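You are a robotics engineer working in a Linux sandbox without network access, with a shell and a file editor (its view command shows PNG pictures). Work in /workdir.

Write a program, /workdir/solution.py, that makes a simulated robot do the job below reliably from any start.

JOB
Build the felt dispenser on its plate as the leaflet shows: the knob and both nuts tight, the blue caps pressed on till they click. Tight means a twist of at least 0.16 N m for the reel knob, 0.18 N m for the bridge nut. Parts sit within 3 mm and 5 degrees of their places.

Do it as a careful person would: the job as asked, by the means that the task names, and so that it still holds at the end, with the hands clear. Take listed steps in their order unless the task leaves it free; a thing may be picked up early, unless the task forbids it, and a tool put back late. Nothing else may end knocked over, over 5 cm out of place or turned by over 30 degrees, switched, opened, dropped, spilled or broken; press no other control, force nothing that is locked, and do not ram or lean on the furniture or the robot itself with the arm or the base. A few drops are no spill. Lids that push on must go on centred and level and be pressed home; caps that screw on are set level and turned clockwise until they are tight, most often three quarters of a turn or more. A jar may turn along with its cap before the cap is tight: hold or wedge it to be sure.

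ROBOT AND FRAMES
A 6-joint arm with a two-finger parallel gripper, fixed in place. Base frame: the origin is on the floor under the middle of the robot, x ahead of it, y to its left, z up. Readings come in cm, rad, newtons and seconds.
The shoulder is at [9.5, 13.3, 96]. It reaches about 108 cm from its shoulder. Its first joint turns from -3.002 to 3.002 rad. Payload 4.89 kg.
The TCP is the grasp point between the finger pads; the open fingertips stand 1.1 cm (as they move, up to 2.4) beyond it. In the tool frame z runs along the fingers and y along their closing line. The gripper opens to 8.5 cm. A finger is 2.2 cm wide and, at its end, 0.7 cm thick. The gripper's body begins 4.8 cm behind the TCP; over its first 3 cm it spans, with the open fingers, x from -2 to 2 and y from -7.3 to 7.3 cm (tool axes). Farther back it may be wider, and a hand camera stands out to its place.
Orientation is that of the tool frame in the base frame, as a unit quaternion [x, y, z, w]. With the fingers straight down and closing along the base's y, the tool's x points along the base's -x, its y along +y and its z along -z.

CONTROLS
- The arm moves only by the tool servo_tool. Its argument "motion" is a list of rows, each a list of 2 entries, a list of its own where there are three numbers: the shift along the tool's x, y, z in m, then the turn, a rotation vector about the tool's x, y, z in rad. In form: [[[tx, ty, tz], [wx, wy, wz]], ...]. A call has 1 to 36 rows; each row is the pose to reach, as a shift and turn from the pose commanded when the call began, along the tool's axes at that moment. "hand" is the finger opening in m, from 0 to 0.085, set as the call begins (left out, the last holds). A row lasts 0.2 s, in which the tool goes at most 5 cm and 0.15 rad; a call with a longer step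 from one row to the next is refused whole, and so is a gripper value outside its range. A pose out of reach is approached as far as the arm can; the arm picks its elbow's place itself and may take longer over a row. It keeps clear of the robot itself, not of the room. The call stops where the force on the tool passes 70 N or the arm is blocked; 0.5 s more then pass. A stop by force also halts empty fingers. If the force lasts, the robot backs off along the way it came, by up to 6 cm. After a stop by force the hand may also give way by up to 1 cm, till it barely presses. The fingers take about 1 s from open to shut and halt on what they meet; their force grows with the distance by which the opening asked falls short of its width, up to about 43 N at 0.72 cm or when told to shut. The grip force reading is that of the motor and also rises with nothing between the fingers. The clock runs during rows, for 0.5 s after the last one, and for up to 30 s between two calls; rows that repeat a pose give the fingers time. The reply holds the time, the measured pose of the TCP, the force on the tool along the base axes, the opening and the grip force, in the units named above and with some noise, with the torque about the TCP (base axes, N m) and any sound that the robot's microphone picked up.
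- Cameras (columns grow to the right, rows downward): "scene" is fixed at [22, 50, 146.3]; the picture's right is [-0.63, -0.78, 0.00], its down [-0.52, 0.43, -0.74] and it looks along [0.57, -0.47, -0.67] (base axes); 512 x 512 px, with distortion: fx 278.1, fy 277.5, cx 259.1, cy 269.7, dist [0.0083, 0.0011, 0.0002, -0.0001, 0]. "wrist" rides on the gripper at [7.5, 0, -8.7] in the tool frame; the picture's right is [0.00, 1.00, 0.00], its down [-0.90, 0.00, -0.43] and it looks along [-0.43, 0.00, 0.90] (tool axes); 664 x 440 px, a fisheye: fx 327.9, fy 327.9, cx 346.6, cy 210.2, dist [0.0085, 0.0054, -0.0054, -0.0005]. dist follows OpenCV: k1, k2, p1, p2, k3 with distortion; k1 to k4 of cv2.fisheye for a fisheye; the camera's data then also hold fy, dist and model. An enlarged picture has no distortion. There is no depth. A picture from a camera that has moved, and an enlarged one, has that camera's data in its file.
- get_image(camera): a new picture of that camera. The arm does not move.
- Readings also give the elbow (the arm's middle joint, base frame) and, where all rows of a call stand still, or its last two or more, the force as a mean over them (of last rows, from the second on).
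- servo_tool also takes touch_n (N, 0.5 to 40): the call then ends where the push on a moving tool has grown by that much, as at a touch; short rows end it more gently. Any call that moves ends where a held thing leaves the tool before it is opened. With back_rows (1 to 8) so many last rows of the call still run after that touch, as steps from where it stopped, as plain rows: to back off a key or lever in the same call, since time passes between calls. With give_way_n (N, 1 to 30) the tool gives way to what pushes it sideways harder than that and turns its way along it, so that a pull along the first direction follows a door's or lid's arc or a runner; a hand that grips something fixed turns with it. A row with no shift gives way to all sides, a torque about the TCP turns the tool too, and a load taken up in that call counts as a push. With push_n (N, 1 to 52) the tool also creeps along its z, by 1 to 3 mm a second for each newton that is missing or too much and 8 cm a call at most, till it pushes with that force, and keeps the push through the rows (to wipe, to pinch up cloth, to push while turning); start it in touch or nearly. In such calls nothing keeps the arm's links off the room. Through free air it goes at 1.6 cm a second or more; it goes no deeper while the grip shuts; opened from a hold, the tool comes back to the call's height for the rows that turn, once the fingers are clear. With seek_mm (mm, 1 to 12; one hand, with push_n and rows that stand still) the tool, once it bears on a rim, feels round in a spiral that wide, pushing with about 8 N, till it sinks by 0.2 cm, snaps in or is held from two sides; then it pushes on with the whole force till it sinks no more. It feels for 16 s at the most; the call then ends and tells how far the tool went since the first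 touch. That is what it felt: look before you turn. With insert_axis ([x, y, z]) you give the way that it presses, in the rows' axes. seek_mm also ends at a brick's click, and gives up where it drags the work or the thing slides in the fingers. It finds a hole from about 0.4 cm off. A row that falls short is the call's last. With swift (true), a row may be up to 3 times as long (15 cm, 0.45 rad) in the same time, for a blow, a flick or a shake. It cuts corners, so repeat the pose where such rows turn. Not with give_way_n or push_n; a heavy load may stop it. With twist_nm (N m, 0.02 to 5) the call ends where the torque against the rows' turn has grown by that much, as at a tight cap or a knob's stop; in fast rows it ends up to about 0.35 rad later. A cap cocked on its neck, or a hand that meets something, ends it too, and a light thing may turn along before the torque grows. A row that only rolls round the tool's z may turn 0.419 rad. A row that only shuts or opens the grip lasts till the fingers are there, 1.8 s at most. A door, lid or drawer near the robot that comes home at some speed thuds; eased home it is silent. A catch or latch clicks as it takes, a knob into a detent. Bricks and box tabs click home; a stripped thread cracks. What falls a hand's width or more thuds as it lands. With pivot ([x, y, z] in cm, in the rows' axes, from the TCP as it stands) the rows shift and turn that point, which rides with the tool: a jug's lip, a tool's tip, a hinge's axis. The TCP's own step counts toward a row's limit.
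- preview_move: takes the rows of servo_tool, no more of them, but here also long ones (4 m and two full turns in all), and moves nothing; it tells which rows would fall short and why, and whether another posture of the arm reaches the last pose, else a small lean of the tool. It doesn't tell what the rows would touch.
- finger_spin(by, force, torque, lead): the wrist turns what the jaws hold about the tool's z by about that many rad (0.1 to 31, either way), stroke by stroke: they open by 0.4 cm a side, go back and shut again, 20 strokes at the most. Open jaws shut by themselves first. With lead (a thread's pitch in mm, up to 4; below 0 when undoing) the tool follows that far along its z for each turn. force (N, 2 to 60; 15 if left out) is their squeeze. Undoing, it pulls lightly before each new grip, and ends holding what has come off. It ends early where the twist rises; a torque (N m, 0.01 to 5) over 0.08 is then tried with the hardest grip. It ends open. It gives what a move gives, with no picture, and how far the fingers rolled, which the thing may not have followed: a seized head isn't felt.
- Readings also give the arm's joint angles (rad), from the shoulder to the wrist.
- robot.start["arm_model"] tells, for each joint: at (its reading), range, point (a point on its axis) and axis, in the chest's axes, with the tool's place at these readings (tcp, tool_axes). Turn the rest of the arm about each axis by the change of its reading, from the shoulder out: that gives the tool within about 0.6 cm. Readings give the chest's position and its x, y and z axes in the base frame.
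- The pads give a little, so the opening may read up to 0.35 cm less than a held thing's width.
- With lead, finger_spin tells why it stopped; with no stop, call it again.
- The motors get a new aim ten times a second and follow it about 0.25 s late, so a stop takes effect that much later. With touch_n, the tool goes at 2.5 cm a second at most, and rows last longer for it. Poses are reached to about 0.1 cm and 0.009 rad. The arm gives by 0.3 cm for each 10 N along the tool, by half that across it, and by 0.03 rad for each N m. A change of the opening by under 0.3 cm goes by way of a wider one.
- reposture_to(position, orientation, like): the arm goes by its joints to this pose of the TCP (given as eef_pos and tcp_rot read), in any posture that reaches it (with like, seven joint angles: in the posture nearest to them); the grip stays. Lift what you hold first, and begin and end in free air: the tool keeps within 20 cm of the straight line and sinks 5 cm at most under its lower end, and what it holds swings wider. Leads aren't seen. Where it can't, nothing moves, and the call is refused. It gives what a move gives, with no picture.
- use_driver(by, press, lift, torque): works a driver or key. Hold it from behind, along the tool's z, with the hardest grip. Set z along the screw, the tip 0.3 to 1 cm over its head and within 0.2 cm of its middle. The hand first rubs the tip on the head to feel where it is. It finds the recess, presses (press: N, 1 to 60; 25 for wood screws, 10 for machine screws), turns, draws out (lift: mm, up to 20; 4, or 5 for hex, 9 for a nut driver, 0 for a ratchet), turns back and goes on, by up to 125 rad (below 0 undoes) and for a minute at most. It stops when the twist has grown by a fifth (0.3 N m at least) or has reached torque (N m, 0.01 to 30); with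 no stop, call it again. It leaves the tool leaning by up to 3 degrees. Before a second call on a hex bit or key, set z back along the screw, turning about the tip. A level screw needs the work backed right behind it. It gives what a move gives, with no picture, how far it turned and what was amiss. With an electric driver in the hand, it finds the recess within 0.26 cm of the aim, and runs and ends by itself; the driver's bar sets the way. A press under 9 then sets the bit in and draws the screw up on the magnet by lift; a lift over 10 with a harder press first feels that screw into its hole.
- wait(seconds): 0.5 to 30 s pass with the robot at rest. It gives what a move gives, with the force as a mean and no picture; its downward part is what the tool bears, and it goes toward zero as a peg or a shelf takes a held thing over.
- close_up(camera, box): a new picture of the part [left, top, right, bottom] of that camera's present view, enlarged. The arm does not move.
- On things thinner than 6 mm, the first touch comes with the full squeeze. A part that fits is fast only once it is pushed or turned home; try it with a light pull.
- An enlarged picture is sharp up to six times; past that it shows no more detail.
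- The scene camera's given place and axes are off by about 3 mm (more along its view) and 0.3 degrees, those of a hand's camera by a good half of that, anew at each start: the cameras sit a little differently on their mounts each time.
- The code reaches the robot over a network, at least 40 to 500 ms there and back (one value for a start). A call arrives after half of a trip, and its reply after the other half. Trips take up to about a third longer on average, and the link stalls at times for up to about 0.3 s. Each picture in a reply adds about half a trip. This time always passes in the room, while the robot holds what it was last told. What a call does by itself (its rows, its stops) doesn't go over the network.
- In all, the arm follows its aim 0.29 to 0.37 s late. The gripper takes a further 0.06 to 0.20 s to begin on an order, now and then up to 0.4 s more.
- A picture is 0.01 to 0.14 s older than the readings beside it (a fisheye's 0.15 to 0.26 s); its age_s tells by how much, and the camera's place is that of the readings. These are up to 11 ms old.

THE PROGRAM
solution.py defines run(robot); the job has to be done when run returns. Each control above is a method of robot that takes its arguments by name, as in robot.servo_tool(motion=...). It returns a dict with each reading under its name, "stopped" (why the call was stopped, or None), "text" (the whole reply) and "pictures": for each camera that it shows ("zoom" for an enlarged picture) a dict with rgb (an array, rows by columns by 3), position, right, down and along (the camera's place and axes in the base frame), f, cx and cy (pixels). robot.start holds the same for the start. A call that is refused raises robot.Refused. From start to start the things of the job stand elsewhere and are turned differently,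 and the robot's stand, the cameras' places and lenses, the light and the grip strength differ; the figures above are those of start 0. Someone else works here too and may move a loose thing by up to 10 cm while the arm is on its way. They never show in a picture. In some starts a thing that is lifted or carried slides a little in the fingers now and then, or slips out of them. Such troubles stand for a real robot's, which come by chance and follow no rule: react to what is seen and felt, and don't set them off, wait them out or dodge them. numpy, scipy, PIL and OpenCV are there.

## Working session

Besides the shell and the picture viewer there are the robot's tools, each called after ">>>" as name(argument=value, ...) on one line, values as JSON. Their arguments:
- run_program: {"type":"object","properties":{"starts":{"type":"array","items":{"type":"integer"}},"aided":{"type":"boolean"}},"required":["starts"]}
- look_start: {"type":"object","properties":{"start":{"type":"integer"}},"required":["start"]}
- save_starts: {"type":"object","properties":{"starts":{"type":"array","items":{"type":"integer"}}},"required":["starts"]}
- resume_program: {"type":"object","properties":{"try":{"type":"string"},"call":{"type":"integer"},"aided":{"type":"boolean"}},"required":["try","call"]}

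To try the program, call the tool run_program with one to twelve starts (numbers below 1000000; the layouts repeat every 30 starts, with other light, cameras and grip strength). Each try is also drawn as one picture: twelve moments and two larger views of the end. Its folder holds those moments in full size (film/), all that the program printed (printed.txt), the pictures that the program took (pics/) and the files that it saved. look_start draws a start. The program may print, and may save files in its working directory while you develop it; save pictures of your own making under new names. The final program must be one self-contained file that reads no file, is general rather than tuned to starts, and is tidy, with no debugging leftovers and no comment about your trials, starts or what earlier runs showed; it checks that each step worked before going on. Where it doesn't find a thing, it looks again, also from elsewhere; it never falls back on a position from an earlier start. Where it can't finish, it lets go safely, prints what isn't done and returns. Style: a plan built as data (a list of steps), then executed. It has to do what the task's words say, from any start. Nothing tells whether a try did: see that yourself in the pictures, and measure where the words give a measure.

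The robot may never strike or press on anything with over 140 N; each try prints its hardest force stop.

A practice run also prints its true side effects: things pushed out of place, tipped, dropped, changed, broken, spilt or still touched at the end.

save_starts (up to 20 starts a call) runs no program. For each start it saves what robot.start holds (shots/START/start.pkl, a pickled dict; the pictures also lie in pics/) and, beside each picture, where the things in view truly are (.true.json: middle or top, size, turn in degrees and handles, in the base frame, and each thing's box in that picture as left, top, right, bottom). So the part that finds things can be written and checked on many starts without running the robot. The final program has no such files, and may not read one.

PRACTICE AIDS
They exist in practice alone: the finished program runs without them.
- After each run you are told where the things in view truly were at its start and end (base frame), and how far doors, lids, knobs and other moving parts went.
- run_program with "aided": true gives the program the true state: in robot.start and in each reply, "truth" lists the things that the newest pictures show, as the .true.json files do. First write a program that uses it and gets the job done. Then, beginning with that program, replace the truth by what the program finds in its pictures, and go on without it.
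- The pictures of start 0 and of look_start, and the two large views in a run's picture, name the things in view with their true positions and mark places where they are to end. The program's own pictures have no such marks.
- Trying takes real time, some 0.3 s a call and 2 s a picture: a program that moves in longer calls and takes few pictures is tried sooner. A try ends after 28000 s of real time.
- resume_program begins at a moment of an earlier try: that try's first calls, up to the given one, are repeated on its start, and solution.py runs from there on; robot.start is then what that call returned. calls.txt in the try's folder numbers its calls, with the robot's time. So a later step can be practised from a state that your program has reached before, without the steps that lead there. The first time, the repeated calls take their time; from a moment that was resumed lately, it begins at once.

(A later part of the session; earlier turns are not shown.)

View /workdir/pics/a.png

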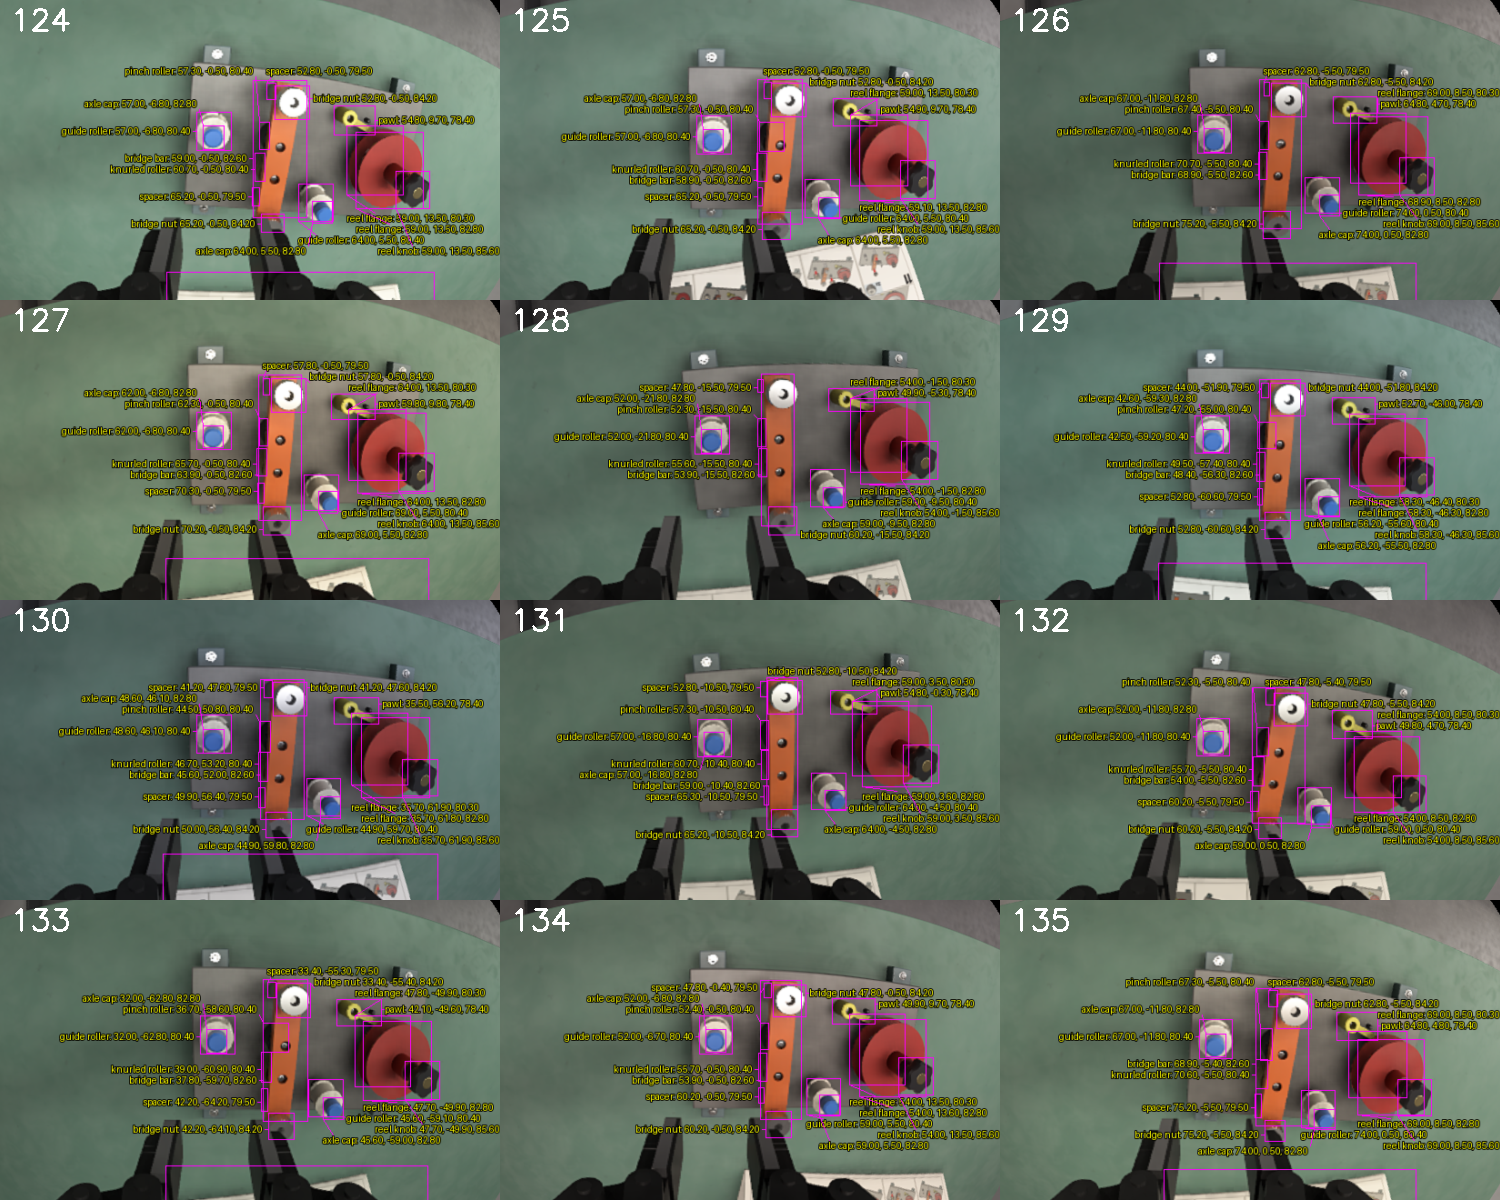

